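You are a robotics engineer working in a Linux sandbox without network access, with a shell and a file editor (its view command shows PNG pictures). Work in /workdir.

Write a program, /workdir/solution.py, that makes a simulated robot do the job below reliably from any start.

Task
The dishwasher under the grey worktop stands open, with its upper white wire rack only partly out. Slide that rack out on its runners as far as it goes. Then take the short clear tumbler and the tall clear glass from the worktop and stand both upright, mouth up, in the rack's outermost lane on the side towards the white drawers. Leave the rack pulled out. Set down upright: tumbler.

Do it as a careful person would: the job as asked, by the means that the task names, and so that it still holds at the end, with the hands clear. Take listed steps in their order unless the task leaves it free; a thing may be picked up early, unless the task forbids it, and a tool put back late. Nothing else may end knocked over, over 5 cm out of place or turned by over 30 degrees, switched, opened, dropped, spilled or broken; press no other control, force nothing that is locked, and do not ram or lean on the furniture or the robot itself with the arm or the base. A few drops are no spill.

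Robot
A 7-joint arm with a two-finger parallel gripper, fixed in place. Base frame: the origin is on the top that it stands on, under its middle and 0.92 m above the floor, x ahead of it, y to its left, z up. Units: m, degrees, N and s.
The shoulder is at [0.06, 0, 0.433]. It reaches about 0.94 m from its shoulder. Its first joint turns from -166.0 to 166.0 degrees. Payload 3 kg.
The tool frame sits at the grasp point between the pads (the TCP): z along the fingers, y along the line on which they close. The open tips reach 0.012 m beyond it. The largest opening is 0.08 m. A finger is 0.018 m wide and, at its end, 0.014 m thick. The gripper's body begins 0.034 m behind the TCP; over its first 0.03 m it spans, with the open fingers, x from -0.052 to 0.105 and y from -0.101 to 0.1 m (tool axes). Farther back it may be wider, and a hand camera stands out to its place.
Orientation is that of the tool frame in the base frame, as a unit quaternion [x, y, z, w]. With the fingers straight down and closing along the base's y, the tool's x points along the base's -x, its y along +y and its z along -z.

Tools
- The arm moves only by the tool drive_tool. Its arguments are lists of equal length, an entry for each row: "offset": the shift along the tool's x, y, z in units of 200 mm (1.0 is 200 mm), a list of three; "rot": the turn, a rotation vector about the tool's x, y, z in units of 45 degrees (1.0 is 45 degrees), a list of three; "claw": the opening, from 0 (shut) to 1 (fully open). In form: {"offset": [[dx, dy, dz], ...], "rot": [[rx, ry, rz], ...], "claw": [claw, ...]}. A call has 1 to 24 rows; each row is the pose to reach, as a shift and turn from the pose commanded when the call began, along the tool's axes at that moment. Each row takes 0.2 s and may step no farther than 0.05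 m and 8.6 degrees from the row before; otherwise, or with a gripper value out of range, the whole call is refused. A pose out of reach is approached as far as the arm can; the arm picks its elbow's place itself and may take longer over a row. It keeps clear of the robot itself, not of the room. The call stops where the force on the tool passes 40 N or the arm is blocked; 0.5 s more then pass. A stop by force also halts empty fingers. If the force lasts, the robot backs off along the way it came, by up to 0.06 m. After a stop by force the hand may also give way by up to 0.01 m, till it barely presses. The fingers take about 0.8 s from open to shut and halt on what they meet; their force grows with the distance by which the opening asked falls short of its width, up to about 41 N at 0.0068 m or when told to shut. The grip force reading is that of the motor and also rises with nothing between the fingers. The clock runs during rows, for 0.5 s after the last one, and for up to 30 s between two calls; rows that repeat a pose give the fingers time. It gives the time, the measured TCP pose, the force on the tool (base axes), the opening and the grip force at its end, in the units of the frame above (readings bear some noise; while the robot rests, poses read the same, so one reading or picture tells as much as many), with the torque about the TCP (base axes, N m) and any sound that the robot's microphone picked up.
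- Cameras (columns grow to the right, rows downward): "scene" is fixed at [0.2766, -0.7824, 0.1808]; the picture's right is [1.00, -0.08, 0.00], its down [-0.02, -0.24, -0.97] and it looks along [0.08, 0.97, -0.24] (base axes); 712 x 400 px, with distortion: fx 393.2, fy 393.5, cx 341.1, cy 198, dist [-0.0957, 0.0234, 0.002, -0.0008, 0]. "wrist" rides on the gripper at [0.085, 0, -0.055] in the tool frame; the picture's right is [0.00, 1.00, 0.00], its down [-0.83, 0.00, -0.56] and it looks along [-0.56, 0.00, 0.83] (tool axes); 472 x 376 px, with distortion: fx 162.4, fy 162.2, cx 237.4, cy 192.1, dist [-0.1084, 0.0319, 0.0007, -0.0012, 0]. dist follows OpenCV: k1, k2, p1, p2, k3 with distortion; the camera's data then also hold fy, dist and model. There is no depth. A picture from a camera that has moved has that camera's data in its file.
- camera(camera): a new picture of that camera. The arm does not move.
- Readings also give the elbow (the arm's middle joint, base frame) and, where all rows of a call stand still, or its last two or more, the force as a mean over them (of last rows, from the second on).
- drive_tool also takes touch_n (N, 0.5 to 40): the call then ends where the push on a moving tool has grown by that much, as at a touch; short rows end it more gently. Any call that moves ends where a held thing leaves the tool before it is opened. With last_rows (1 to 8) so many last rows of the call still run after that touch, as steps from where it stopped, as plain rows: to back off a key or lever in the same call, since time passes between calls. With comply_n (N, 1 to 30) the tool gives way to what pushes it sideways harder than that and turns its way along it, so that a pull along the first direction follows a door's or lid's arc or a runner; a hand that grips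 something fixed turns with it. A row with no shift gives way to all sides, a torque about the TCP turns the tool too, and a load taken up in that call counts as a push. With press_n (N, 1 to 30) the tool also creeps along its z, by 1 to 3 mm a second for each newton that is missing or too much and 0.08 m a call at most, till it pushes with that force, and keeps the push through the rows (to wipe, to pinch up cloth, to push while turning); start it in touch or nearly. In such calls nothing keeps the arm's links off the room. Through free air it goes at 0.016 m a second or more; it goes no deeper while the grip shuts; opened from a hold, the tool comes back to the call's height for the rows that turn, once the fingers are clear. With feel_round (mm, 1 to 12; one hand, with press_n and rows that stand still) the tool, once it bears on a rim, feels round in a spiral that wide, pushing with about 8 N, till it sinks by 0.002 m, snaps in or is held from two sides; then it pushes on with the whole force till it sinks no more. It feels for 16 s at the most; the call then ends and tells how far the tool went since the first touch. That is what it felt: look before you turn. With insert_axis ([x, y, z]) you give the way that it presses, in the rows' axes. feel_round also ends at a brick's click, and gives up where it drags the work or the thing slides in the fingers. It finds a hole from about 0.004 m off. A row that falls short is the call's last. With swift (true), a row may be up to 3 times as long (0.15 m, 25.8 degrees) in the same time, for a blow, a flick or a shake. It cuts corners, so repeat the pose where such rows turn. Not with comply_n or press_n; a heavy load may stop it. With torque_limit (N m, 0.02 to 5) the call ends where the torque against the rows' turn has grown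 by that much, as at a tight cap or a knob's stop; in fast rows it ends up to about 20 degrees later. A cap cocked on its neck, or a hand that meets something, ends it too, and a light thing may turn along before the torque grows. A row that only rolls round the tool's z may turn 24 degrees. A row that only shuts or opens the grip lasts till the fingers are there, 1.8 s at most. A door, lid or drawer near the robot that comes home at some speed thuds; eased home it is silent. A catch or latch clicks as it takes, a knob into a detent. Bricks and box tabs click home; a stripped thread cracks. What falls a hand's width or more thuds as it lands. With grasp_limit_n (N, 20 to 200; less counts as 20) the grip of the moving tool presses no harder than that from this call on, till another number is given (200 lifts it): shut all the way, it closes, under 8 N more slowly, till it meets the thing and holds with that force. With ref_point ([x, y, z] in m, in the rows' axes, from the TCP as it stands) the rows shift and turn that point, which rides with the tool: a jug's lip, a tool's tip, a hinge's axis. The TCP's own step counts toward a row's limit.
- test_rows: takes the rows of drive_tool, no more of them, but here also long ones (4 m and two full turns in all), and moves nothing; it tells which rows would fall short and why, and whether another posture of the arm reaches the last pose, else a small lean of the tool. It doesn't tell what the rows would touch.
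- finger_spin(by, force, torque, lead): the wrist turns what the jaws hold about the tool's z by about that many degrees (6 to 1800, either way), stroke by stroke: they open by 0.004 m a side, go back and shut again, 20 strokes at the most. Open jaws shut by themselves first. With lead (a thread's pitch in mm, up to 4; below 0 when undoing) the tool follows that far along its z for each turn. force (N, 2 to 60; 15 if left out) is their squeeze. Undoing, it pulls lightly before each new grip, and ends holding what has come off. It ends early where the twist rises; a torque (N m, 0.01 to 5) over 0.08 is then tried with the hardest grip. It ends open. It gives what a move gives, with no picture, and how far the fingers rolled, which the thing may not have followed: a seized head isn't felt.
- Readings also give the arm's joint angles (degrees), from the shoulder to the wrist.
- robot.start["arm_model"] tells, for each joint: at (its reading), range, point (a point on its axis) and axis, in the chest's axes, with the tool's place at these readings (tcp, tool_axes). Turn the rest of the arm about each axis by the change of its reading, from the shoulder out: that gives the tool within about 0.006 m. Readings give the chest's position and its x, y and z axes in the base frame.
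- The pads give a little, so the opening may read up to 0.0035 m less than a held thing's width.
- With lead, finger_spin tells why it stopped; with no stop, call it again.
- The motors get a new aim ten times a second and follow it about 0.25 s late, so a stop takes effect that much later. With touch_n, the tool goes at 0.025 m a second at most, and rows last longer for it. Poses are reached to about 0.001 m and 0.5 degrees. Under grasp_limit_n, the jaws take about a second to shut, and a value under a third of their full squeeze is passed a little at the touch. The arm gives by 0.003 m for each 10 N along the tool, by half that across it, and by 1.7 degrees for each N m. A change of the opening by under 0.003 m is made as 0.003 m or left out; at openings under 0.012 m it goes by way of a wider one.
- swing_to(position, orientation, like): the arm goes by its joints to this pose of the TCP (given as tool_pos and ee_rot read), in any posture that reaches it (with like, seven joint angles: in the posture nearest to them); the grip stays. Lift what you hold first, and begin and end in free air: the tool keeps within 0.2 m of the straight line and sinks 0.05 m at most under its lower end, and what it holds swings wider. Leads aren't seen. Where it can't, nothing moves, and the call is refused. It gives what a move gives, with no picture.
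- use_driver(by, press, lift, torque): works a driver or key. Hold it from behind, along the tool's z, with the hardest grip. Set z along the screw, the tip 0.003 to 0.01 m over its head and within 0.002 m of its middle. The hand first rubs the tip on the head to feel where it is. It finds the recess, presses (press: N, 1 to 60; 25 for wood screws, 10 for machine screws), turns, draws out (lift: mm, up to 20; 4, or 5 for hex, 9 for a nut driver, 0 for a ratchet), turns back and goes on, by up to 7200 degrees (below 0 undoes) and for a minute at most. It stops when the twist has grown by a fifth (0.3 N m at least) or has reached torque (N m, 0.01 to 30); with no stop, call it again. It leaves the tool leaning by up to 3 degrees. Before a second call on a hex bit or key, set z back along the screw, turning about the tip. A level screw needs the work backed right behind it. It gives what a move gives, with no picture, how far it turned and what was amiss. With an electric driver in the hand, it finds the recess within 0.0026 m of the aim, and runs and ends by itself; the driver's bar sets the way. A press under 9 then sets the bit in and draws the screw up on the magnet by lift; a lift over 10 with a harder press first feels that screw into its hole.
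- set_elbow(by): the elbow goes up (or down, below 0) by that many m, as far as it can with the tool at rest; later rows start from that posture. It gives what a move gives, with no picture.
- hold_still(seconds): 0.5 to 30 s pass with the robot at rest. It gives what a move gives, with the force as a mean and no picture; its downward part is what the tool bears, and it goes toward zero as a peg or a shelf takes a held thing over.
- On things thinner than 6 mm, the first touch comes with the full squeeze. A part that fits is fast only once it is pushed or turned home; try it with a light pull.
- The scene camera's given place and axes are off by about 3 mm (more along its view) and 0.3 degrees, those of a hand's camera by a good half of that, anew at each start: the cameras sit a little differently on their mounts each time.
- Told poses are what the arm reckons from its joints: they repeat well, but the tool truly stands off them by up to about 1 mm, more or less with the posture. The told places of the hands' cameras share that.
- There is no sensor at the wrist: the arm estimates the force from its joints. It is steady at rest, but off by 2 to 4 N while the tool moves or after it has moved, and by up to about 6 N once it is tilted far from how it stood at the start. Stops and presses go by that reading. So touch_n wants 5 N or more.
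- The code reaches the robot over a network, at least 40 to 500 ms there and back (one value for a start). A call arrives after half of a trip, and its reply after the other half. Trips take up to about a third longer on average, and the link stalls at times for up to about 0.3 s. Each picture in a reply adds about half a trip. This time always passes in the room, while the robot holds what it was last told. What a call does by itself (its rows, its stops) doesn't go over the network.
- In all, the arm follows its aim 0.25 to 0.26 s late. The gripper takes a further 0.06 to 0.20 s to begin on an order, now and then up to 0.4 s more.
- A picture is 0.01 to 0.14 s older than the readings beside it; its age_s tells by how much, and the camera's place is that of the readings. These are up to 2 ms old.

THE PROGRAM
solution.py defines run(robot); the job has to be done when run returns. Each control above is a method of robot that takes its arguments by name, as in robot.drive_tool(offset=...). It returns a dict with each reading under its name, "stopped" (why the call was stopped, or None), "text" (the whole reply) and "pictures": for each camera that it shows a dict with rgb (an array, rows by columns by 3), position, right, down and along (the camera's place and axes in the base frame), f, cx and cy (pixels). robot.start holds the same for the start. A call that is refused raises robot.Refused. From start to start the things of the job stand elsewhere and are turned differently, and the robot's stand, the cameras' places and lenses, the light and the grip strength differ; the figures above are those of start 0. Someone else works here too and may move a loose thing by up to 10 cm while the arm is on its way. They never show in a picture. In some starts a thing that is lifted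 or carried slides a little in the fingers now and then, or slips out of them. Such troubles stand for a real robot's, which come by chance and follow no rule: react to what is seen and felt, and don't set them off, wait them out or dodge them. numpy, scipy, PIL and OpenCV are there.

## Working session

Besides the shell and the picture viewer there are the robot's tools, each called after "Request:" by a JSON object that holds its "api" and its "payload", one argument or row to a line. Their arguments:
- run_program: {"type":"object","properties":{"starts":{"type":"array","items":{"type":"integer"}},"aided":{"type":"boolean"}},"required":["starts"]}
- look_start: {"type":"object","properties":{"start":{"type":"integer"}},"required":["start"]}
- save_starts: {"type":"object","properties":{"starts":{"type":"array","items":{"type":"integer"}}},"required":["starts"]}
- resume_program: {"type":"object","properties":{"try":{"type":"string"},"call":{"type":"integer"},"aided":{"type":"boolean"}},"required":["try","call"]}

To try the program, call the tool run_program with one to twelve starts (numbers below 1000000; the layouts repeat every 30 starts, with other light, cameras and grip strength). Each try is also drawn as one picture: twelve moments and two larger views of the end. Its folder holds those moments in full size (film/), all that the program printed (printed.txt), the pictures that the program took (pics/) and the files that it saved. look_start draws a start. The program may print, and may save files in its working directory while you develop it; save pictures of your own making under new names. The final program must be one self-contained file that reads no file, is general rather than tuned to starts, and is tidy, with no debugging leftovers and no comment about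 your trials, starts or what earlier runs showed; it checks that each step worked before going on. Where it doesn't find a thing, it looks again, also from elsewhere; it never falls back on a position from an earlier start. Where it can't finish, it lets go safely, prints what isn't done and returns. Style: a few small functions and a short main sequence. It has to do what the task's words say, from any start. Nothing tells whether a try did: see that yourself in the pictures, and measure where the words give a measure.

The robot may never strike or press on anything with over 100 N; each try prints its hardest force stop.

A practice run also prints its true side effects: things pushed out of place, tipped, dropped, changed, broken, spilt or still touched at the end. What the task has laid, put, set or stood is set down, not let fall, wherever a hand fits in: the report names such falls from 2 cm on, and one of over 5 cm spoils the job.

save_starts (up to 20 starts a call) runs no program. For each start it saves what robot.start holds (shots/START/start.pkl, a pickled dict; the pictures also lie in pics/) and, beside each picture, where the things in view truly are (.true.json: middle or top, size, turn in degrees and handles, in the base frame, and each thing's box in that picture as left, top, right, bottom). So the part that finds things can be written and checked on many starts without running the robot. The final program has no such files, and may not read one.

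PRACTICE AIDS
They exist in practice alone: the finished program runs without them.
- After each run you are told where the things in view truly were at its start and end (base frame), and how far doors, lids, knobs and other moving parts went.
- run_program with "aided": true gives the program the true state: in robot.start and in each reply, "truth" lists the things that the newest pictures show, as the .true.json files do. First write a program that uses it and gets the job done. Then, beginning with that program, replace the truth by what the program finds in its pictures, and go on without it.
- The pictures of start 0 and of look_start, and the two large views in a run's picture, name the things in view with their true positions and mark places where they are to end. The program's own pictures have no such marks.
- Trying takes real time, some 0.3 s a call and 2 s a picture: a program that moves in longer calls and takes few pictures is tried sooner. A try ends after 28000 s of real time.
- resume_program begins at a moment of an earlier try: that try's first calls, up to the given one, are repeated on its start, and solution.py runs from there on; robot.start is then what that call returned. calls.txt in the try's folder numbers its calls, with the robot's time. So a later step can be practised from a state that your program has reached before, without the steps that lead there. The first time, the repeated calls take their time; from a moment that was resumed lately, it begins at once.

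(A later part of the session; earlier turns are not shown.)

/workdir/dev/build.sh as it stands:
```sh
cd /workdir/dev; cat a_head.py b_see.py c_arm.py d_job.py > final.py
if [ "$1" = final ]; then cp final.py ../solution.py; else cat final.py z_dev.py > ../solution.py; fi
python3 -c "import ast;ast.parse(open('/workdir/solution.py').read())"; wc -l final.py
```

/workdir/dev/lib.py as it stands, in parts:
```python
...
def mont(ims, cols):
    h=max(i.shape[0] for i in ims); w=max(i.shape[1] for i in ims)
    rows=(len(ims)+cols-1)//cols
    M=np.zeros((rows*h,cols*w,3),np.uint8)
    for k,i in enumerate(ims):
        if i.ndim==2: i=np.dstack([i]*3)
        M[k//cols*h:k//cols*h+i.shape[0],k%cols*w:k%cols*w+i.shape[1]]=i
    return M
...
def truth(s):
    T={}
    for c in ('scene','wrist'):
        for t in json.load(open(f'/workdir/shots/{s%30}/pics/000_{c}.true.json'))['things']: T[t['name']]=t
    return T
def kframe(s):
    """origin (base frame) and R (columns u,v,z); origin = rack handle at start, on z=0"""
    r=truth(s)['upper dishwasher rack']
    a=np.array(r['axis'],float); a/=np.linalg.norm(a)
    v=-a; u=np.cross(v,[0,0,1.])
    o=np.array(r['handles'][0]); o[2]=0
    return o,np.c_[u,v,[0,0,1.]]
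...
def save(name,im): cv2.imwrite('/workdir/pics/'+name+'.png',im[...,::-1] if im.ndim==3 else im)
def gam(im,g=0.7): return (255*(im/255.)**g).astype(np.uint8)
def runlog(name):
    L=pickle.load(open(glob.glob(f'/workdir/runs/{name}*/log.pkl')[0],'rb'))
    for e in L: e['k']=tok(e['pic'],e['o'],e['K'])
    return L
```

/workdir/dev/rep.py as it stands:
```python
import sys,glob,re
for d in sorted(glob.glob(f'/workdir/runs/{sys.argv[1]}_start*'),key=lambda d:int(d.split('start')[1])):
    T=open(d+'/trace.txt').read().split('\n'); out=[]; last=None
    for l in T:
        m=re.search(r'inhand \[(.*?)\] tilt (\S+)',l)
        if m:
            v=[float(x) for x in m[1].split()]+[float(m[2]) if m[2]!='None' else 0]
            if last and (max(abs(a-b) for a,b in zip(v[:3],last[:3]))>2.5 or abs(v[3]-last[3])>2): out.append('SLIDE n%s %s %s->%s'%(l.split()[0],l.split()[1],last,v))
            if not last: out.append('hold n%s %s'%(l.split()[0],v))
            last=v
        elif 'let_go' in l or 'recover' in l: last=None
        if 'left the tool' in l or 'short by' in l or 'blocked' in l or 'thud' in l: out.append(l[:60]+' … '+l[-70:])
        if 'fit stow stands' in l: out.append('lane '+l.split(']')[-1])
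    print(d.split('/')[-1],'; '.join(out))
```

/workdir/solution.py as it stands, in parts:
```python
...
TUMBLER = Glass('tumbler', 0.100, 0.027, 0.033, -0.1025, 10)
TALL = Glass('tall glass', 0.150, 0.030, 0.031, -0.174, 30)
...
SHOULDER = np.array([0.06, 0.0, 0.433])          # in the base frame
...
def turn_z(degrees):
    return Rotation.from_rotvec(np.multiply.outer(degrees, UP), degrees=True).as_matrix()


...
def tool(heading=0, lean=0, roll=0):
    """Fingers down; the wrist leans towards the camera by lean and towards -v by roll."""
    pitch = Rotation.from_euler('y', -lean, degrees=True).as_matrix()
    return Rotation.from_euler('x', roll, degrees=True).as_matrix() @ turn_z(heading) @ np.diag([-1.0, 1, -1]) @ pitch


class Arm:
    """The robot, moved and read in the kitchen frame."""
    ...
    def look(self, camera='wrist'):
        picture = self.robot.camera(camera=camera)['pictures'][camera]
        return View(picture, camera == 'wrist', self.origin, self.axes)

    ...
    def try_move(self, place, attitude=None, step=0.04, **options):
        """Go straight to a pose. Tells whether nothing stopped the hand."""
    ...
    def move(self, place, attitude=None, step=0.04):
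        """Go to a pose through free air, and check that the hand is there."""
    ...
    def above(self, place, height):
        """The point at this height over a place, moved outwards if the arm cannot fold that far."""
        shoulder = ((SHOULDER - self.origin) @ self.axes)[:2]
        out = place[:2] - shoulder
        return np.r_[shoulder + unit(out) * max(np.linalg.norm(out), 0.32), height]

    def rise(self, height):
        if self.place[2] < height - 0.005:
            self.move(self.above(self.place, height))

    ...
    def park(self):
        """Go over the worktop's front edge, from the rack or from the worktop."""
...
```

Request:
{"api": "run_program", "payload": {
  "starts": [0,2,3,5,6,7,8,9,12,13,14,15],
  "aided": true
}}

```text
start 0: the program ran to its end; ended at 184 s after 124 calls; force stops 0; side effects: none; picture: runs/017_start0/film.png
truly, at the start (base frame, m): upper dishwasher rack middle [0.292, 0.261, -0.32], slid to 0.18 (shut 0.0, open 0.44); plain tumbler middle [0.492, 0.353, 0.05], turned 11.0 degrees; upper rack glass lane top [0.157, 0.129, -0.346], turned 45.0 degrees; tall glass middle [0.272, 0.51, 0.075], turned 64.0 degrees; dishwasher water valve middle [0.729, 0.23, 0.109], turned to 180.0 degrees (shut 0.0, open 180.0)
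truly, at the end (base frame, m): upper dishwasher rack middle [0.476, 0.078, -0.32], slid to 0.44 (shut 0.0, open 0.44); plain tumbler middle [0.395, -0.106, -0.296], turned 8.0 degrees; upper rack glass lane top [0.341, -0.055, -0.346], turned 45.0 degrees; tall glass middle [0.447, -0.156, -0.271], turned 65.0 degrees; upper spray arm middle [0.476, 0.08, -0.378], turned to 0.0 degrees (shut 0.0, open 360.0); dishwasher water valve middle [0.729, 0.23, 0.109], turned to 180.0 degrees (shut 0.0, open 180.0)
truly, parts that move: upper dishwasher rack slides from 0 (shut) to 440 (open) mm: 180 at the start, 180 to 440 on the way, 440 at the end; dishwasher water valve turns from 0 (shut) to 180 (open) degrees: 180 at the start, 180 to 180 on the way, 180 at the end; upper spray arm turns from 0 (shut) to 360 (open) degrees: 0 at the start, 0 to 0 on the way, 0 at the end; detergent flap turns from 0 (shut) to 100 (open) degrees: -0 at the start, -0 to -0 on the way, -0 at the end; dishwasher door turns from 0 (shut) to 88 (open) degrees: 49 at the start, 49 to 49 on the way, 49 at the end; bottle pull-out drawer slides from 0 (shut) to 420 (open) mm: 0 at the start, 0 to 0 on the way, 0 at the end
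Done.

start 2: the program ran to its end; ended at 178 s after 121 calls; force stops 0; side effects: none; picture: runs/017_start2/film.png
truly, at the start (base frame, m): upper dishwasher rack middle [0.292, 0.332, -0.32], slid to 0.18 (shut 0.0, open 0.44); plain tumbler middle [0.489, 0.508, 0.05], turned -161.0 degrees; upper rack glass lane top [0.157, 0.199, -0.346], turned 45.0 degrees; tall glass middle [0.347, 0.578, 0.075], turned 27.0 degrees
truly, at the end (base frame, m): upper dishwasher rack middle [0.476, 0.148, -0.32], slid to 0.44 (shut 0.0, open 0.44); plain tumbler middle [0.398, -0.038, -0.296], turned -163.0 degrees; upper rack glass lane top [0.341, 0.016, -0.346], turned 45.0 degrees; tall glass middle [0.446, -0.087, -0.271], turned 27.0 degrees; upper spray arm middle [0.476, 0.151, -0.378], turned to 0.0 degrees (shut 0.0, open 360.0); dishwasher water valve middle [0.729, 0.301, 0.109], turned to 180.0 degrees (shut 0.0, open 180.0)
truly, parts that move: upper dishwasher rack slides from 0 (shut) to 440 (open) mm: 180 at the start, 180 to 440 on the way, 440 at the end; dishwasher water valve turns from 0 (shut) to 180 (open) degrees: 180 at the start, 180 to 180 on the way, 180 at the end; upper spray arm turns from 0 (shut) to 360 (open) degrees: 0 at the start, 0 to 0 on the way, 0 at the end; detergent flap turns from 0 (shut) to 100 (open) degrees: -0 at the start, -0 to -0 on the way, -0 at the end; dishwasher door turns from 0 (shut) to 88 (open) degrees: 49 at the start, 49 to 49 on the way, 49 at the end; bottle pull-out drawer slides from 0 (shut) to 420 (open) mm: 0 at the start, 0 to 0 on the way, 0 at the end
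Done.

start 3: the program ran to its end; ended at 213 s after 150 calls; force stops 0; side effects: none; picture: runs/017_start3/film.png
truly, at the start (base frame, m): upper dishwasher rack middle [0.442, 0.028, -0.32], slid to 0.18 (shut 0.0, open 0.44); plain tumbler middle [0.525, 0.25, 0.05], turned 81.0 degrees; upper rack glass lane top [0.252, 0.03, -0.346], turned 0.0 degrees; tall glass middle [0.702, 0.044, 0.075], turned 175.0 degrees; dishwasher water valve middle [0.728, -0.303, 0.109], turned to 180.0 degrees (shut 0.0, open 180.0)
truly, at the end (base frame, m): upper dishwasher rack middle [0.442, -0.232, -0.32], slid to 0.44 (shut 0.0, open 0.44); plain tumbler middle [0.254, -0.302, -0.296], turned 90.0 degrees; upper rack glass lane top [0.252, -0.23, -0.346], turned 0.0 degrees; tall glass middle [0.255, -0.374, -0.271], turned 177.0 degrees; upper spray arm middle [0.443, -0.23, -0.378], turned to 0.0 degrees (shut 0.0, open 360.0); dishwasher water valve middle [0.728, -0.303, 0.109], turned to 180.0 degrees (shut 0.0, open 180.0)
truly, parts that move: upper dishwasher rack slides from 0 (shut) to 440 (open) mm: 180 at the start, 180 to 440 on the way, 440 at the end; dishwasher water valve turns from 0 (shut) to 180 (open) degrees: 180 at the start, 180 to 180 on the way, 180 at the end; upper spray arm turns from 0 (shut) to 360 (open) degrees: 0 at the start, 0 to 0 on the way, 0 at the end; detergent flap turns from 0 (shut) to 100 (open) degrees: -0 at the start, -0 to -0 on the way, -0 at the end; dishwasher door turns from 0 (shut) to 88 (open) degrees: 49 at the start, 49 to 49 on the way, 49 at the end; bottle pull-out drawer slides from 0 (shut) to 420 (open) mm: 0 at the start, 0 to 0 on the way, 0 at the end
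Trying again: the tumbler slipped out of the fingers.
Done.

start 5: the program ran to its end; ended at 194 s after 126 calls; force stops 0; side effects: none; picture: runs/017_start5/film.png
truly, at the start (base frame, m): upper dishwasher rack middle [0.292, 0.261, -0.32], slid to 0.18 (shut 0.0, open 0.44); plain tumbler middle [0.337, 0.402, 0.05], turned 162.0 degrees; upper rack glass lane top [0.157, 0.129, -0.346], turned 45.0 degrees; tall glass middle [0.193, 0.613, 0.075], turned -168.0 degrees; blue slotted block middle [0.017, 0.502, 0.093], turned 48.0 degrees; pink pot holder pad middle [0.304, 0.735, 0.375], its own corners [[0.215, 0.839, 0.376], [0.307, 0.731, 0.239], [0.405, 0.648, 0.373], [0.305, 0.737, 0.516]], 10% lying open; dishwasher water valve middle [0.729, 0.23, 0.109], turned to 180.0 degrees (shut 0.0, open 180.0)
truly, at the end (base frame, m): upper dishwasher rack middle [0.476, 0.078, -0.32], slid to 0.44 (shut 0.0, open 0.44); plain tumbler middle [0.394, -0.106, -0.296], turned 162.0 degrees; upper rack glass lane top [0.341, -0.055, -0.346], turned 45.0 degrees; tall glass middle [0.446, -0.157, -0.271], turned -168.0 degrees; upper spray arm middle [0.476, 0.08, -0.378], turned to -0.0 degrees (shut 0.0, open 360.0); dishwasher water valve middle [0.729, 0.23, 0.109], turned to 180.0 degrees (shut 0.0, open 180.0)
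truly, parts that move: upper dishwasher rack slides from 0 (shut) to 440 (open) mm: 180 at the start, 180 to 440 on the way, 440 at the end; dishwasher water valve turns from 0 (shut) to 180 (open) degrees: 180 at the start, 180 to 180 on the way, 180 at the end; upper spray arm turns from 0 (shut) to 360 (open) degrees: 0 at the start, 0 to 0 on the way, -0 at the end; detergent flap turns from 0 (shut) to 100 (open) degrees: -0 at the start, -0 to -0 on the way, -0 at the end; dishwasher door turns from 0 (shut) to 88 (open) degrees: 49 at the start, 49 to 49 on the way, 49 at the end; bottle pull-out drawer slides from 0 (shut) to 420 (open) mm: 0 at the start, 0 to 0 on the way, 0 at the end
Done.

start 6: the program ran to its end; ended at 200 s after 118 calls; force stops 0; side effects: none; picture: runs/017_start6/film.png
truly, at the start (base frame, m): upper dishwasher rack middle [0.442, 0.028, -0.32], slid to 0.18 (shut 0.0, open 0.44); plain tumbler middle [0.631, 0.239, 0.05], turned -98.0 degrees; upper rack glass lane top [0.252, 0.03, -0.346], turned 0.0 degrees; tall glass middle [0.383, 0.222, 0.075], turned -157.0 degrees; pink pot holder pad middle [0.785, 0.355, 0.375], its own corners [[0.796, 0.491, 0.376], [0.784, 0.349, 0.239], [0.795, 0.222, 0.373], [0.787, 0.356, 0.516]], 10% lying open; blue slotted block middle [0.454, 0.393, 0.093], turned 3.0 degrees
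truly, at the end (base frame, m): upper dishwasher rack middle [0.442, -0.232, -0.32], slid to 0.44 (shut 0.0, open 0.44); plain tumbler middle [0.254, -0.304, -0.296], turned -98.0 degrees; upper rack glass lane top [0.252, -0.23, -0.346], turned 0.0 degrees; tall glass middle [0.252, -0.375, -0.271], turned -155.0 degrees; upper spray arm middle [0.443, -0.23, -0.378], turned to -0.0 degrees (shut 0.0, open 360.0); dishwasher water valve middle [0.728, -0.303, 0.109], turned to 180.0 degrees (shut 0.0, open 180.0)
truly, parts that move: upper dishwasher rack slides from 0 (shut) to 440 (open) mm: 180 at the start, 179.8 to 440 on the way, 440 at the end; dishwasher water valve turns from 0 (shut) to 180 (open) degrees: 180 at the start, 180 to 180 on the way, 180 at the end; upper spray arm turns from 0 (shut) to 360 (open) degrees: 0 at the start, 0 to 0 on the way, -0 at the end; detergent flap turns from 0 (shut) to 100 (open) degrees: -0 at the start, -0 to -0 on the way, -0 at the end; dishwasher door turns from 0 (shut) to 88 (open) degrees: 49 at the start, 49 to 49 on the way, 49 at the end; bottle pull-out drawer slides from 0 (shut) to 420 (open) mm: 0 at the start, 0 to 0 on the way, 0 at the end
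Done.

start 7: the program ran to its end; ended at 179 s after 116 calls; force stops 0; side effects: none; picture: runs/017_start7/film.png
truly, at the start (base frame, m): upper dishwasher rack middle [0.292, 0.332, -0.32], slid to 0.18 (shut 0.0, open 0.44); plain tumbler middle [0.092, 0.371, 0.05], turned 62.0 degrees; upper rack glass lane top [0.157, 0.199, -0.346], turned 45.0 degrees; tall glass middle [0.267, 0.414, 0.075], turned 111.0 degrees; dishwasher water valve middle [0.729, 0.301, 0.109], turned to 180.0 degrees (shut 0.0, open 180.0)
truly, at the end (base frame, m): upper dishwasher rack middle [0.476, 0.148, -0.32], slid to 0.44 (shut 0.0, open 0.44); plain tumbler middle [0.395, -0.035, -0.296], turned 61.0 degrees; upper rack glass lane top [0.341, 0.015, -0.346], turned 45.0 degrees; tall glass middle [0.445, -0.086, -0.271], turned 111.0 degrees; upper spray arm middle [0.476, 0.151, -0.378], turned to -0.0 degrees (shut 0.0, open 360.0); dishwasher water valve middle [0.729, 0.301, 0.109], turned to 180.0 degrees (shut 0.0, open 180.0)
truly, parts that move: upper dishwasher rack slides from 0 (shut) to 440 (open) mm: 180 at the start, 180 to 440 on the way, 440 at the end; dishwasher water valve turns from 0 (shut) to 180 (open) degrees: 180 at the start, 180 to 180 on the way, 180 at the end; upper spray arm turns from 0 (shut) to 360 (open) degrees: 0 at the start, 0 to 0 on the way, -0 at the end; detergent flap turns from 0 (shut) to 100 (open) degrees: -0 at the start, -0 to -0 on the way, -0 at the end; dishwasher door turns from 0 (shut) to 88 (open) degrees: 49 at the start, 49 to 49 on the way, 49 at the end; bottle pull-out drawer slides from 0 (shut) to 420 (open) mm: 0 at the start, 0 to 0 on the way, 0 at the end
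Done.

start 8: the program ran to its end; ended at 195 s after 118 calls; force stops 0; side effects: none; picture: runs/017_start8/film.png
truly, at the start (base frame, m): upper dishwasher rack middle [0.442, 0.028, -0.32], slid to 0.18 (shut 0.0, open 0.44); plain tumbler middle [0.412, 0.151, 0.05], turned 145.0 degrees; upper rack glass lane top [0.252, 0.03, -0.346], turned 0.0 degrees; tall glass middle [0.509, 0.029, 0.075], turned -6.0 degrees; dishwasher water valve middle [0.728, -0.303, 0.109], turned to 180.0 degrees (shut 0.0, open 180.0)
truly, at the end (base frame, m): upper dishwasher rack middle [0.442, -0.232, -0.32], slid to 0.44 (shut 0.0, open 0.44); plain tumbler middle [0.255, -0.306, -0.296], turned 144.0 degrees; upper rack glass lane top [0.252, -0.23, -0.346], turned 0.0 degrees; tall glass middle [0.256, -0.377, -0.271], turned -6.0 degrees; upper spray arm middle [0.443, -0.23, -0.378], turned to -0.0 degrees (shut 0.0, open 360.0); dishwasher water valve middle [0.728, -0.303, 0.109], turned to 180.0 degrees (shut 0.0, open 180.0)
truly, parts that move: upper dishwasher rack slides from 0 (shut) to 440 (open) mm: 180 at the start, 180 to 440 on the way, 440 at the end; dishwasher water valve turns from 0 (shut) to 180 (open) degrees: 180 at the start, 180 to 180 on the way, 180 at the end; upper spray arm turns from 0 (shut) to 360 (open) degrees: 0 at the start, 0 to 0 on the way, -0 at the end; detergent flap turns from 0 (shut) to 100 (open) degrees: -0 at the start, -0 to -0 on the way, -0 at the end; dishwasher door turns from 0 (shut) to 88 (open) degrees: 49 at the start, 49 to 49 on the way, 49 at the end; bottle pull-out drawer slides from 0 (shut) to 420 (open) mm: 0 at the start, 0 to 0 on the way, 0 at the end
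Done.

start 9: the program ran to its end; ended at 222 s after 123 calls; force stops 0; side effects: none; picture: runs/017_start9/film.png
truly, at the start (base frame, m): upper dishwasher rack middle [0.292, 0.261, -0.32], slid to 0.18 (shut 0.0, open 0.44); plain tumbler middle [0.36, 0.539, 0.05], turned -132.0 degrees; upper rack glass lane top [0.157, 0.129, -0.346], turned 45.0 degrees; tall glass middle [0.099, 0.496, 0.075], turned -126.0 degrees; dishwasher water valve middle [0.729, 0.23, 0.109], turned to 180.0 degrees (shut 0.0, open 180.0)
truly, at the end (base frame, m): upper dishwasher rack middle [0.476, 0.078, -0.32], slid to 0.4399 (shut 0.0, open 0.44); plain tumbler middle [0.397, -0.108, -0.296], turned -132.0 degrees; upper rack glass lane top [0.341, -0.055, -0.346], turned 45.0 degrees; tall glass middle [0.447, -0.155, -0.271], turned -127.0 degrees; upper spray arm middle [0.476, 0.08, -0.378], turned to -0.0 degrees (shut 0.0, open 360.0); dishwasher water valve middle [0.729, 0.23, 0.109], turned to 180.0 degrees (shut 0.0, open 180.0)
truly, parts that move: upper dishwasher rack slides from 0 (shut) to 440 (open) mm: 180 at the start, 180 to 440 on the way, 439.9 at the end; dishwasher water valve turns from 0 (shut) to 180 (open) degrees: 180 at the start, 180 to 180 on the way, 180 at the end; upper spray arm turns from 0 (shut) to 360 (open) degrees: 0 at the start, 0 to 0 on the way, -0 at the end; detergent flap turns from 0 (shut) to 100 (open) degrees: -0 at the start, -0 to -0 on the way, -0 at the end; dishwasher door turns from 0 (shut) to 88 (open) degrees: 49 at the start, 49 to 49 on the way, 49 at the end; bottle pull-out drawer slides from 0 (shut) to 420 (open) mm: 0 at the start, 0 to 0 on the way, 0 at the end
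Done.

start 12: the program ran to its end; ended at 376 s after 182 calls; force stops 0; side effects: highball glass tipped; picture: runs/017_start12/film.png
truly, at the start (base frame, m): upper dishwasher rack middle [0.442, 0.028, -0.32], slid to 0.18 (shut 0.0, open 0.44); plain tumbler middle [0.556, 0.272, 0.05], turned -3.0 degrees; upper rack glass lane top [0.252, 0.03, -0.346], turned 0.0 degrees; tall glass middle [0.68, 0.263, 0.075], turned -76.0 degrees; dishwasher water valve middle [0.728, -0.303, 0.109], turned to 180.0 degrees (shut 0.0, open 180.0)
truly, at the end (base frame, m): upper dishwasher rack middle [0.442, -0.232, -0.32], slid to 0.44 (shut 0.0, open 0.44); plain tumbler middle [0.254, -0.302, -0.296], turned 10.0 degrees; upper rack glass lane top [0.252, -0.23, -0.346], turned 0.0 degrees; tall glass middle [0.667, 0.11, 0.031], turned -6.0 degrees; dishwasher water valve middle [0.728, -0.303, 0.109], turned to 180.0 degrees (shut 0.0, open 180.0); pink pot holder pad middle [0.785, 0.355, 0.375], its own corners [[0.796, 0.491, 0.376], [0.784, 0.349, 0.239], [0.795, 0.222, 0.373], [0.787, 0.356, 0.516]], 10% lying open
truly, parts that move: upper dishwasher rack slides from 0 (shut) to 440 (open) mm: 180 at the start, 180 to 440 on the way, 440 at the end; dishwasher water valve turns from 0 (shut) to 180 (open) degrees: 180 at the start, 180 to 180 on the way, 180 at the end; upper spray arm turns from 0 (shut) to 360 (open) degrees: 0 at the start, 0 to 0 on the way, 0 at the end; detergent flap turns from 0 (shut) to 100 (open) degrees: -0 at the start, -0 to -0 on the way, -0 at the end; dishwasher door turns from 0 (shut) to 88 (open) degrees: 49 at the start, 49 to 49 on the way, 49 at the end; bottle pull-out drawer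 slides from 0 (shut) to 420 (open) mm: 0 at the start, 0 to 0 on the way, 0 at the end
Trying again: the tall glass slipped out of the fingers.
Trying again: the hand cannot get at the tall glass.
Trying again: the hand cannot get at the tall glass.
Trying again: the hand cannot get at the tall glass.
Trying again: the hand cannot get at the tall glass.
Trying again: the hand cannot get at the tall glass.
Trying again: the hand cannot get at the tall glass.
Trying again: the hand cannot get at the tall glass.
Not done: the tall glass is not seen standing in the lane.

start 13: the program ran to its end; ended at 174 s after 120 calls; force stops 0; side effects: none; picture: runs/017_start13/film.png
truly, at the start (base frame, m): upper dishwasher rack middle [0.442, 0.028, -0.32], slid to 0.18 (shut 0.0, open 0.44); plain tumbler middle [0.49, 0.06, 0.05], turned -6.0 degrees; upper rack glass lane top [0.252, 0.03, -0.346], turned 0.0 degrees; tall glass middle [0.561, -0.043, 0.075], turned 84.0 degrees; dishwasher water valve middle [0.728, -0.303, 0.109], turned to 180.0 degrees (shut 0.0, open 180.0)
truly, at the end (base frame, m): upper dishwasher rack middle [0.442, -0.232, -0.32], slid to 0.44 (shut 0.0, open 0.44); plain tumbler middle [0.255, -0.308, -0.296], turned 5.0 degrees; upper rack glass lane top [0.252, -0.23, -0.346], turned 0.0 degrees; tall glass middle [0.254, -0.378, -0.271], turned 84.0 degrees; upper spray arm middle [0.443, -0.23, -0.378], turned to -0.0 degrees (shut 0.0, open 360.0); dishwasher water valve middle [0.728, -0.303, 0.109], turned to 180.0 degrees (shut 0.0, open 180.0)
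truly, parts that move: upper dishwasher rack slides from 0 (shut) to 440 (open) mm: 180 at the start, 180 to 440 on the way, 440 at the end; dishwasher water valve turns from 0 (shut) to 180 (open) degrees: 180 at the start, 180 to 180 on the way, 180 at the end; upper spray arm turns from 0 (shut) to 360 (open) degrees: 0 at the start, 0 to 0 on the way, -0 at the end; detergent flap turns from 0 (shut) to 100 (open) degrees: -0 at the start, -0 to -0 on the way, -0 at the end; dishwasher door turns from 0 (shut) to 88 (open) degrees: 49 at the start, 49 to 49 on the way, 49 at the end; bottle pull-out drawer slides from 0 (shut) to 420 (open) mm: 0 at the start, 0 to 0 on the way, 0 at the end
Done.

start 14: the program ran to its end; ended at 166 s after 101 calls; force stops 0; side effects: highball glass is still touched; picture: runs/017_start14/film.png
truly, at the start (base frame, m): upper dishwasher rack middle [0.342, 0.028, -0.32], slid to 0.18 (shut 0.0, open 0.44); plain tumbler middle [0.393, 0.007, 0.05], turned 19.0 degrees; upper rack glass lane top [0.152, 0.03, -0.346], turned 0.0 degrees; tall glass middle [0.293, 0.273, 0.075], turned 71.0 degrees; pink pot holder pad middle [0.685, 0.355, 0.375], its own corners [[0.696, 0.491, 0.376], [0.684, 0.349, 0.239], [0.695, 0.222, 0.373], [0.687, 0.356, 0.516]], 10% lying open; dishwasher water valve middle [0.628, -0.303, 0.109], turned to 180.0 degrees (shut 0.0, open 180.0)
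truly, at the end (base frame, m): upper dishwasher rack middle [0.342, -0.232, -0.32], slid to 0.44 (shut 0.0, open 0.44); plain tumbler middle [0.155, -0.305, -0.296], turned 20.0 degrees; tall glass middle [0.292, 0.081, 0.115], turned 71.0 degrees
truly, parts that move: upper dishwasher rack slides from 0 (shut) to 440 (open) mm: 180 at the start, 180 to 440 on the way, 440 at the end; dishwasher water valve turns from 0 (shut) to 180 (open) degrees: 180 at the start, 180 to 180 on the way, 180 at the end; upper spray arm turns from 0 (shut) to 360 (open) degrees: 0 at the start, 0 to 0 on the way, -0 at the end; detergent flap turns from 0 (shut) to 100 (open) degrees: -0 at the start, -0 to -0 on the way, -0 at the end; dishwasher door turns from 0 (shut) to 88 (open) degrees: 49 at the start, 49 to 49 on the way, 49 at the end; bottle pull-out drawer slides from 0 (shut) to 420 (open) mm: 0 at the start, 0 to 0 on the way, 0 at the end
Trying again: the hand did not get to [-0.06 -0.06  0.16].
Stopped: the hand did not get to [-0.06  0.28  0.2 ].
Not done: the tall glass is not seen standing in the lane.

start 15: the program ran to its end; ended at 177 s after 115 calls; force stops 0; side effects: none; picture: runs/017_start15/film.png
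truly, at the start (base frame, m): upper dishwasher rack middle [0.292, 0.332, -0.32], slid to 0.18 (shut 0.0, open 0.44); plain tumbler middle [0.345, 0.266, 0.05], turned -159.0 degrees; tall glass middle [0.513, 0.451, 0.075], turned 131.0 degrees; blue slotted block middle [0.19, 0.605, 0.093], turned 48.0 degrees
truly, at the end (base frame, m): upper dishwasher rack middle [0.476, 0.148, -0.32], slid to 0.44 (shut 0.0, open 0.44); plain tumbler middle [0.395, -0.038, -0.296], turned -160.0 degrees; upper rack glass lane top [0.341, 0.015, -0.346], turned 45.0 degrees; tall glass middle [0.447, -0.085, -0.271], turned 131.0 degrees; upper spray arm middle [0.476, 0.151, -0.378], turned to -0.0 degrees (shut 0.0, open 360.0); dishwasher water valve middle [0.729, 0.301, 0.109], turned to 180.0 degrees (shut 0.0, open 180.0)
truly, parts that move: upper dishwasher rack slides from 0 (shut) to 440 (open) mm: 180 at the start, 180 to 440 on the way, 440 at the end; dishwasher water valve turns from 0 (shut) to 180 (open) degrees: 180 at the start, 180 to 180 on the way, 180 at the end; upper spray arm turns from 0 (shut) to 360 (open) degrees: 0 at the start, 0 to 0 on the way, -0 at the end; detergent flap turns from 0 (shut) to 100 (open) degrees: -0 at the start, -0 to -0 on the way, -0 at the end; dishwasher door turns from 0 (shut) to 88 (open) degrees: 49 at the start, 49 to 49 on the way, 49 at the end; bottle pull-out drawer slides from 0 (shut) to 420 (open) mm: 0 at the start, 0 to 0 on the way, 0 at the end
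Done.
```

```bash
cd /workdir/dev; python3 rep.py 017 | cut -c1-700; echo; grep -n "" ../runs/017_start12/trace.txt | cut -d: -f2- | awk '$1>=88 && $1<=104 || /plan|fit/ && f {print} $1==88{f=1} $1==104{f=0}' | cut -c1-200; echo; tail -18 ../runs/017_start14/trace.txt | cut -c1-250
```

```text
017_start0 hold n63 [-0.4, -0.2, 24.4, 0.0]; lane  0.31; hold n101 [-1.4, 0.3, 50.6, 0.0]; lane  0.41
017_start2 hold n54 [-2.0, 0.4, 24.6, 0.0]; lane  0.37; hold n96 [0.9, 0.8, 49.5, 1.0]; lane  0.43
017_start3 hold n57 [-1.9, 0.1, 25.6, 0.0]; SLIDE n59 carry [-1.9, 0.1, 25.6, 0.0]->[-0.5, -16.0, 59.7, 17.0]; 59 carry t 78.8 [0.0998 0.289  0.1148] F [-0.5  0.6  1. ] w  … stopped in row 7: the held thing left the tool; the commanded pose is ; hold n81 [-4.3, -0.1, 25.0, 0.0]; lane  0.29; hold n126 [-3.8, -1.0, 49.7, 1.0]; lane  0.36
017_start5 hold n63 [0.0, 0.6, 24.3, 0.0]; lane  0.36; hold n102 [1.7, -0.1, 49.5, 1.0]; lane  0.39
017_start6 hold n56 [1.8, -0.1, 24.6, 0.0]; lane  0.39; hold n95 [3.0, 0.9, 49.9, 1.0]; lane  0.46
017_start7 hold n56 [0.5, 0.3, 25.4, 0.0]; lane  0.35; hold n94 [0.5, -0.1, 49.5, 0.0]; lane  0.4
017_start8 hold n55 [0.6, 0.1, 25.4, 0.0]; lane  0.32; hold n95 [2.1, 0.4, 50.6, 0.0]; lane  0.38
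017_start9 hold n56 [-1.1, -0.2, 24.7, 0.0]; lane  0.35; hold n100 [-1.1, 0.7, 50.0, 1.0]; lane  0.3
017_start12 hold n66 [-5.6, -0.7, 28.7, 0.0]; lane  0.25; hold n104 [-1.3, -1.4, 50.2, 0.0]; SLIDE n106 carry [-1.3, -1.4, 50.2, 0.0]->[-19.6, -55.7, 134.6, 89.0]; 106 carry t 203.1 [0.1988 0.3648 0.1657] F [-0.2  0.2  0. ]  … stopped in row 5: the held thing left the tool; the commanded pose is 
017_start13 hold n57 [-3.1, 0.5, 24.6, 0.0]; lane  0.4; hold n98 [-2.5, 0.6, 50.3, 0.0]; lane  0.42
017_start14 hold n56 [-2.1, 0.2, 24.2, 0.0]; lane  0.38; hold n92 [-4.6, 0.4, 50.4, 0.0]; 96 carry t 161.2 [-0.0579  0.2888  0.163 ] F [ 0.6 -1.6 -3.  … 4 at its end (1 is at the shoulder); short by 0.024 m and 0.0 degrees); 97 carry t 162.1 [-0.0571  0.2864  0.1626] F [ 0.4 -2.  -3.5 … 4 at its end (1 is at the shoulder); short by 0.022 m and 0.0 degrees); 98 carry t 163.0 [-0.0566  0.2823  0.1619] F [-0.1 -2.3 -4.5 … 4 at its end (1 is at the shoulder); short by 0.021 m and 0.0 degrees); 99 set_on_worktop>carry t 164.3 [-0.0553  0.2823  0.1632] F  … 4 at its end (1 is at the shoulder); short by 0.019 m and 0.0 degrees); 100 set_on_worktop>carry t 165.3 [-0.0548  0.2826  0.1641] F … 4 at it
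017_start15 hold n55 [1.3, -0.2, 24.7, 0.0]; lane  0.43; hold n92 [-1.3, -0.5, 49.2, 1.0]; lane  0.45

88 CAM stands_in_lane>look
89 stands_in_lane t 174.9 [-0.1197 -0.1194 -0.0404] F [-0.4  0.3  0.2] w 0.08 0.1 [-50  53  -5 134 -29  -9 -24]  
90 CAM stands_in_lane>look
   fit stow stands_in_lane [-0.189  -0.1028] 0.25
91 park t 177.7 [ 0.02   -0.1416  0.1004] F [-2.  -0.3  0.3] w 0.08 0.1 [-55  35  12 127 -21  20 -25]  
92 park t 180.8 [0.0786 0.0192 0.2996] F [-0.6 -0.3  0. ] w 0.08 0.1 [-48   3  27 136  -2  41 -19]  
93 park t 182.8 [0.0809 0.0207 0.3003] F [-1.  -0.1 -0.2] w 0.08 0.1 [-48   3  27 136  -2  40 -19]  
   plan tall glass [0.228 0.468] lean 0 hd 0 gap 0.071
94 pick_up>go_over t 186.2 [0.2285 0.4682 0.2496] F [-0.8 -0.4  0.5] w 0.08 0.0 [ -4  39  33  97 -26  52  39]  
95 CAM look_again>look
   fit look_again find_standing [0.2293 0.4664] 0.56
96 TEST every row is in reach
   plan tall glass [0.229 0.466] lean 0 hd 0 gap 0.065
97 pick_up t 188.8 [0.2287 0.4673 0.2101] F [-1.2 -0.2 -0.1] w 0.08 0.1 [ -3  42  31  97 -28  48  40]  
98 pick_up t 190.0 [0.2302 0.465  0.1903] F [-1.8  0.7  0.9] w 0.08 0.1 [ -3  44  30  97 -28  46  40]  
99 CAM look_again>look
   fit look_again find_standing [0.2301 0.4657] 0.56
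100 pick_up t 192.0 [0.2291 0.4669 0.1743] F [-0.9 -1.4  1.8] w 0.08 0.1 [ -2  46  29  97 -29  45  40]  
101 pick_up t 195.0 [0.23   0.465  0.1253] F [0.4 0.  0.6] w 0.08 0.1 [ -1  52  27  95 -32  42  42]  
102 pick_up>set_claw t 197.6 [0.2301 0.4647 0.1252] F [ 0.2 -0.3  1.1] w 0.062 24.1 [ -1  52  27  95 -32  42  42]  
103 CAM check_hold>look
104 carry t 200.1 [0.23   0.4649 0.1652] F [-0.8  1.2 -3.1] w 0.062 23.8 [ -2  47  29  96 -30  44  41] inhand [-1.3 -1.4 50.2] tilt 0 

85 pick_up t 145.5 [-0.0533  0.473   0.2107] F [-0.1 -0.9 -0.7] w 0.0801 0.1 [ -2  -6  56 164  13  20  41]  
86 pick_up t 146.5 [-0.0533  0.4718  0.1904] F [ 0.2 -1.4  0.6] w 0.0801 0.0 [ -8   2  56 164  -7  16  55]  
87 CAM look_again>look
   fit look_again find_standing [-0.0534  0.4746] 0.64
88 pick_up t 147.9 [-0.0536  0.4744  0.1745] F [-0.5 -2.8  1. ] w 0.0801 0.0 [ -3   8  47 162 -26  14  69]  
89 pick_up t 150.6 [-0.0531  0.4747  0.125 ] F [ 0.4 -2.1  0.1] w 0.0801 0.0 [ 14  20  23 156 -55  10  91]  
90 pick_up>set_claw t 152.9 [-0.0533  0.4748  0.1249] F [ 0.1 -2.7  0. ] w 0.063 31.9 [ 14  20  23 156 -55  10  91]  
91 CAM check_hold>look
92 carry t 154.8 [-0.0534  0.4743  0.1654] F [ 0.9 -1.4 -2.9] w 0.063 31.8 [  0  11  42 161 -34  13  74] inhand [-4.6  0.4 50.4] tilt 0 
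93 CAM check_hold>look
94 carry t 159.6 [-0.0599  0.3149  0.1643] F [ 0.7 -0.7 -3.3] w 0.063 32.1 [134  15 -83 174  74  16 -22] inhand [-3.9 -0.3 49.3] tilt 0 
95 CAM check_hold>look
96 carry t 161.2 [-0.0579  0.2888  0.163 ] F [ 0.6 -1.6 -3. ] w 0.063 32.2 [135  38 -82 174  90  37 -34] inhand [-5.  -0.2 50. ] tilt 0  row 2 (row 2: joint 4 at its end (1 is at the shoulder); short by 0.024 m and 0.0 degrees)
97 carry t 162.1 [-0.0571  0.2864  0.1626] F [ 0.4 -2.  -3.5] w 0.063 31.7 [135  38 -82 174  90  37 -35] inhand [-4.1  0.2 49.6] tilt 0  row 1 (row 1: joint 4 at its end (1 is at the shoulder); short by 0.022 m and 0.0 degrees)
98 carry t 163.0 [-0.0566  0.2823  0.1619] F [-0.1 -2.3 -4.5] w 0.063 32.5 [133  34 -81 174  89  34 -36] inhand [-4.6  0.3 49.9] tilt 0  row 1 (row 1: joint 4 at its end (1 is at the shoulder); short by 0.021 m and 0.0 degrees)
99 set_on_worktop>carry t 164.3 [-0.0553  0.2823  0.1632] F [ 0.2 -1.9 -4.7] w 0.063 31.8 [134  38 -82 174  90  37 -36] inhand [-4.3  0.3 50.2] tilt 0  row 1 (row 1: joint 4 at its end (1 is at the shoulder); short by 0.019 m and 0.0 degrees)
100 set_on_worktop>carry t 165.3 [-0.0548  0.2826  0.1641] F [ 0.7 -2.4 -3.8] w 0.063 31.7 [134  39 -82 174  90  38 -36] inhand [-4.9  0.  50.1] tilt 0  row 1 (row 1: joint 4 at its end (1 is at the shoulder); short by 0.019 m and 0.0 degrees)
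101 set_on_worktop>carry t 166.3 [-0.054   0.2824  0.1642] F [ 1.4 -3.2 -4.1] w 0.063 31.8 [134  40 -82 174  90  39 -36] inhand [-4.   0.2 49.2] tilt 0  row 1 (row 1: joint 4 at its end (1 is at the shoulder); short by 0.018 m and 0.0 degrees)
```

```bash
cd /workdir/dev; awk '$1==105{f=1} $1==135{f=0} f' ../runs/017_start12/trace.txt | grep -v CAM | cut -c1-150 | tail -28; cat > q.py <<'E'
from lib import *
L=runlog('017_start12')
e=[e for e in L if e['n']>106][:6]
for x in e:
    print(x['n'],x['tag'],[(((np.array(t['centre'])-x['o'])@x['K']).round(3),t.get('tilt'),t.get('yaw')) for t in x['truth'] if t['name']=='tall glass'])
print([t for t in e[-1]['truth'] if t['name']=='tall glass'] or [t for t in e[0]['truth'] if t['name']=='tall glass'])
ims=[gam(x['pic']['rgb'])[:310] for x in e]
save('a',mont(ims,3))
E
python3 q.py
```

```text
106 carry t 203.1 [0.1988 0.3648 0.1657] F [-0.2  0.2  0. ] w 0.0 18.8 [-14  38  30 112 -31  37  36] inhand [-19.6 -55.7 134.6] tilt 89 stopped in row
107 recover>set_claw t 206.1 [0.1988 0.3649 0.1657] F [-0.2  0.5 -0.2] w 0.0797 0.0 [-14  39  30 112 -31  37  36]  
108 park>rise t 207.7 [0.1985 0.3645 0.2498] F [-0.7  0.2  0.1] w 0.0797 0.0 [-18  29  35 114 -23  44  31]  
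109 park t 210.8 [0.0803 0.0202 0.3002] F [-2.3  0.4  0.1] w 0.0797 0.0 [-51   4  30 136  -3  41 -19]  
110 survey t 212.8 [0.0096 0.1806 0.3192] F [ 0.2 -1.3  1.6] w 0.0797 0.0 [-44  -7  42 140   4  65  -6]  
112 survey t 216.4 [0.0116 0.5197 0.3209] F [-1.3 -0.5  1.6] w 0.0797 0.1 [-19  19  57 120  -4  66  41]  
114 survey t 219.0 [0.1595 0.5204 0.3198] F [-0.5 -0.4  0.2] w 0.0797 0.1 [-10  29  45 105 -24  56  46]  
116 survey t 222.6 [0.1598 0.1795 0.3188] F [-0.6  0.5  0.2] w 0.0797 0.0 [-44  11  42 126 -10  46   5]  
   fit survey find_standing [-0.0042  0.5564] 0.26
   fit survey find_standing [-0.0042  0.5564] 0.26
118 recover>set_claw t 230.3 [0.1599 0.1799 0.3189] F [-0.3 -0.6 -0.6] w 0.0797 0.1 [-44  11  42 126 -10  46   6]  
119 park t 232.5 [0.0803 0.0198 0.2998] F [-0.3  0.5  0.4] w 0.0797 0.1 [-55   4  34 136  -3  41 -19]  
120 survey t 234.9 [0.0496 0.2196 0.3198] F [-1.4 -1.2  0.8] w 0.0797 0.0 [-40   2  42 132   0  67   3]  
122 survey t 239.1 [0.0506 0.5592 0.321 ] F [-0.7  0.3  0.8] w 0.0797 0.0 [-11  30  53 107 -11  70  46]  
124 survey t 242.6 [0.1994 0.5607 0.3204] F [ 0.3 -0.6 -0.6] w 0.0797 0.2 [ -2  38  42  90 -28  62  48]  
126 survey t 246.1 [0.2014 0.2195 0.3188] F [-0.3  1.3  0.9] w 0.0797 0.0 [-39  20  44 117 -17  50  14]  
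   fit survey find_standing [0.0052 0.5504] 0.18
   fit survey find_standing [0.0052 0.5504] 0.18
128 recover>set_claw t 253.4 [0.2017 0.2204 0.3186] F [-0.4  0.9  0.8] w 0.0797 0.0 [-39  20  43 117 -17  50  14]  
129 park t 255.6 [0.079  0.0191 0.3   ] F [-0.   1.4 -0.1] w 0.0797 0.1 [-58   4  37 136  -3  41 -19]  
130 untwist>swing t 258.2 [0.0795 0.0192 0.2997] F [-0.7 -0.   0.4] w 0.0797 0.1 [-11   3 -10 136   1  41 -22]  
131 survey t 260.2 [0.0092 0.1808 0.3203] F [-0.5 -0.3  0. ] w 0.0797 0.1 [ -2  -5  -1 140  -1  65  -2]  
133 survey t 264.4 [0.0096 0.5178 0.3206] F [-0.3  0.2 -0.2] w 0.0797 0.1 [ 18  11  18 120   9  66  31]  
134 survey t 266.5 [0.0103 0.521  0.3208] F [-1.   0.3  0.5] w 0.0797 0.0 [ 18  11  18 120   9  66  32]  
111 survey>look [(array([0.219, 0.31 , 0.031]), 89, -6.0)]
113 survey>look [(array([0.219, 0.31 , 0.031]), 89, -6.0)]
115 survey>look [(array([0.219, 0.31 , 0.031]), 89, -6.0)]
117 survey>look [(array([0.219, 0.31 , 0.031]), 89, -6.0)]
121 survey>look [(array([0.219, 0.31 , 0.031]), 89, -6.0)]
123 survey>look [(array([0.219, 0.31 , 0.031]), 89, -6.0)]
[{'name': 'tall glass', 'centre': [0.667, 0.11, 0.031], 'size': [0.064, 0.062, 0.15], 'yaw': -6.0, 'tilt': 89, 'foot_top_z': [-0.007, 0.069]}]
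```

View /workdir/pics/a.png

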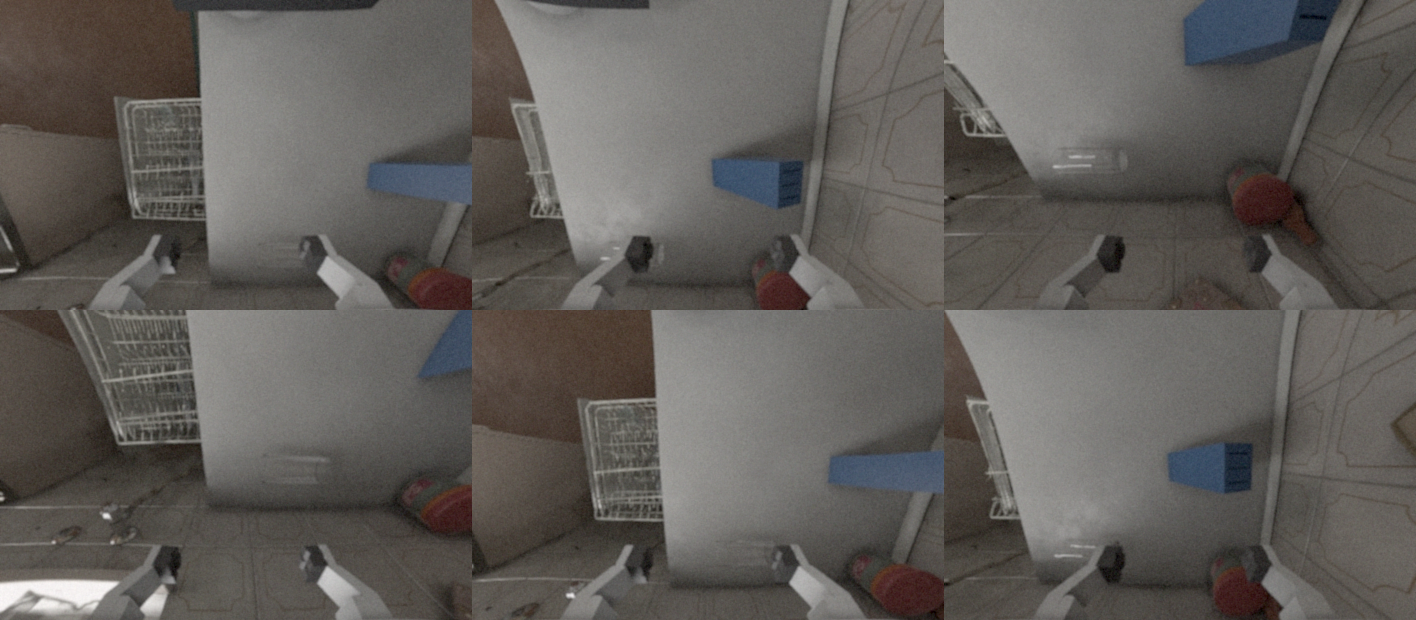

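```bash
cd /workdir/dev; cat > top.py <<'E'

def _topple(robot, which):
    import json
    s0 = robot.start
    ref = json.load(open('/workdir/dev/ref.json'))
    tr = {t['name']: t for t in s0['truth']}
    key = min(ref, key=lambda k: sum(np.linalg.norm(np.array(ref[k]['things'][n]) - tr[n]['centre']) for n in ref[k]['things'] if n in tr))
    R = ref[key]; arm = Arm(robot); arm.origin, arm.axes = np.array(R['o']), np.array(R['K'])
    rng = np.random.default_rng(int(abs(s0['pictures']['wrist']['rgb'].sum())) % 100000)
    P = {g: ((np.array(R['things'][n]) - arm.origin) @ arm.axes)[:2] for g, n in ((TUMBLER, 'plain tumbler'), (TALL, 'tall glass'))}
    sh = ((SHOULDER - arm.origin) @ arm.axes)[:2]
    arm.rise(0.3); arm.claw = 0.0; dirs = {}
    for g in which:
        o = P[TALL if g is TUMBLER else TUMBLER]
        for _ in range(300):
            a = rng.uniform(0, 360); d = turn_z(a)[:2, 0]; end = P[g] + d * (g.height + 0.06); st = P[g] - 0.06 * d
            seg = np.linspace(st, end, 20)
            if -0.15 < end[0] < 0.32 and 0.17 < end[1] < 0.55 and st[0] < 0.29 and st[1] < 0.52 and np.linalg.norm(seg - o, axis=1).min() > 0.13 and np.linalg.norm(seg - sh, axis=1).min() > 0.33: break
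        else: continue
        arm.move([*st, 0.27], tool()); arm.move([*st, g.height - 0.012], step=0.02)
        arm.try_move(np.r_[P[g] + 0.045 * d, g.height - 0.012], step=0.015); arm.rise(0.27)
        P[g] = P[g] + d * (g.height / 2 + 0.03); dirs[g.name] = a
    arm.claw = 1.0
    pickle.dump(dirs, open('dirs.pkl', 'wb'))
    return arm, dirs

def _collect(robot):
    arm, dirs = _topple(robot, (TUMBLER, TALL))
    arm.park(); seen = {}
    for u, v, lean in ((0.05, 0.22, -20), (0.05, 0.56, -20), (0.2, 0.56, 0), (0.2, 0.22, 0)):
        arm.move([u, v, 0.32], tool(0, lean)); arm.look()
        seen.update({t['name']: t for t in robot.log[-1]['truth']})
    for g, n in ((TUMBLER, 'plain tumbler'), (TALL, 'tall glass')):
        if n in seen and seen[n].get('tilt', 0) > 60:
            p = (np.array(seen[n]['centre']) - arm.origin) @ arm.axes
            print(n, p.round(3), round(dirs.get(g.name, -1)), seen[n]['yaw'])
            for du, dv, z in ((0, 0, 0.25), (0.03, -0.07, 0.2), (0.03, 0.07, 0.2)):
                try: arm.move(arm.above(np.minimum(p + [du, dv, 0], [0.28, 0.5, 1]), z), tool()); arm.look()
                except Trouble: pass
            arm.rise(0.25)
E
python3 - <<'E'
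from lib import *
ref={}
for s in range(30):
    o,R=kframe(s); T=truth(s)
    ref[s]=dict(o=o.tolist(),K=R.tolist(),things={n:T[n]['centre'] for n in ('plain tumbler','tall glass','upper dishwasher rack')})
json.dump(ref,open('ref.json','w'))
E
sh build.sh; cat top.py >> ../solution.py; echo "_run = _collect" >> ../solution.py
```

```text
778 final.py
```

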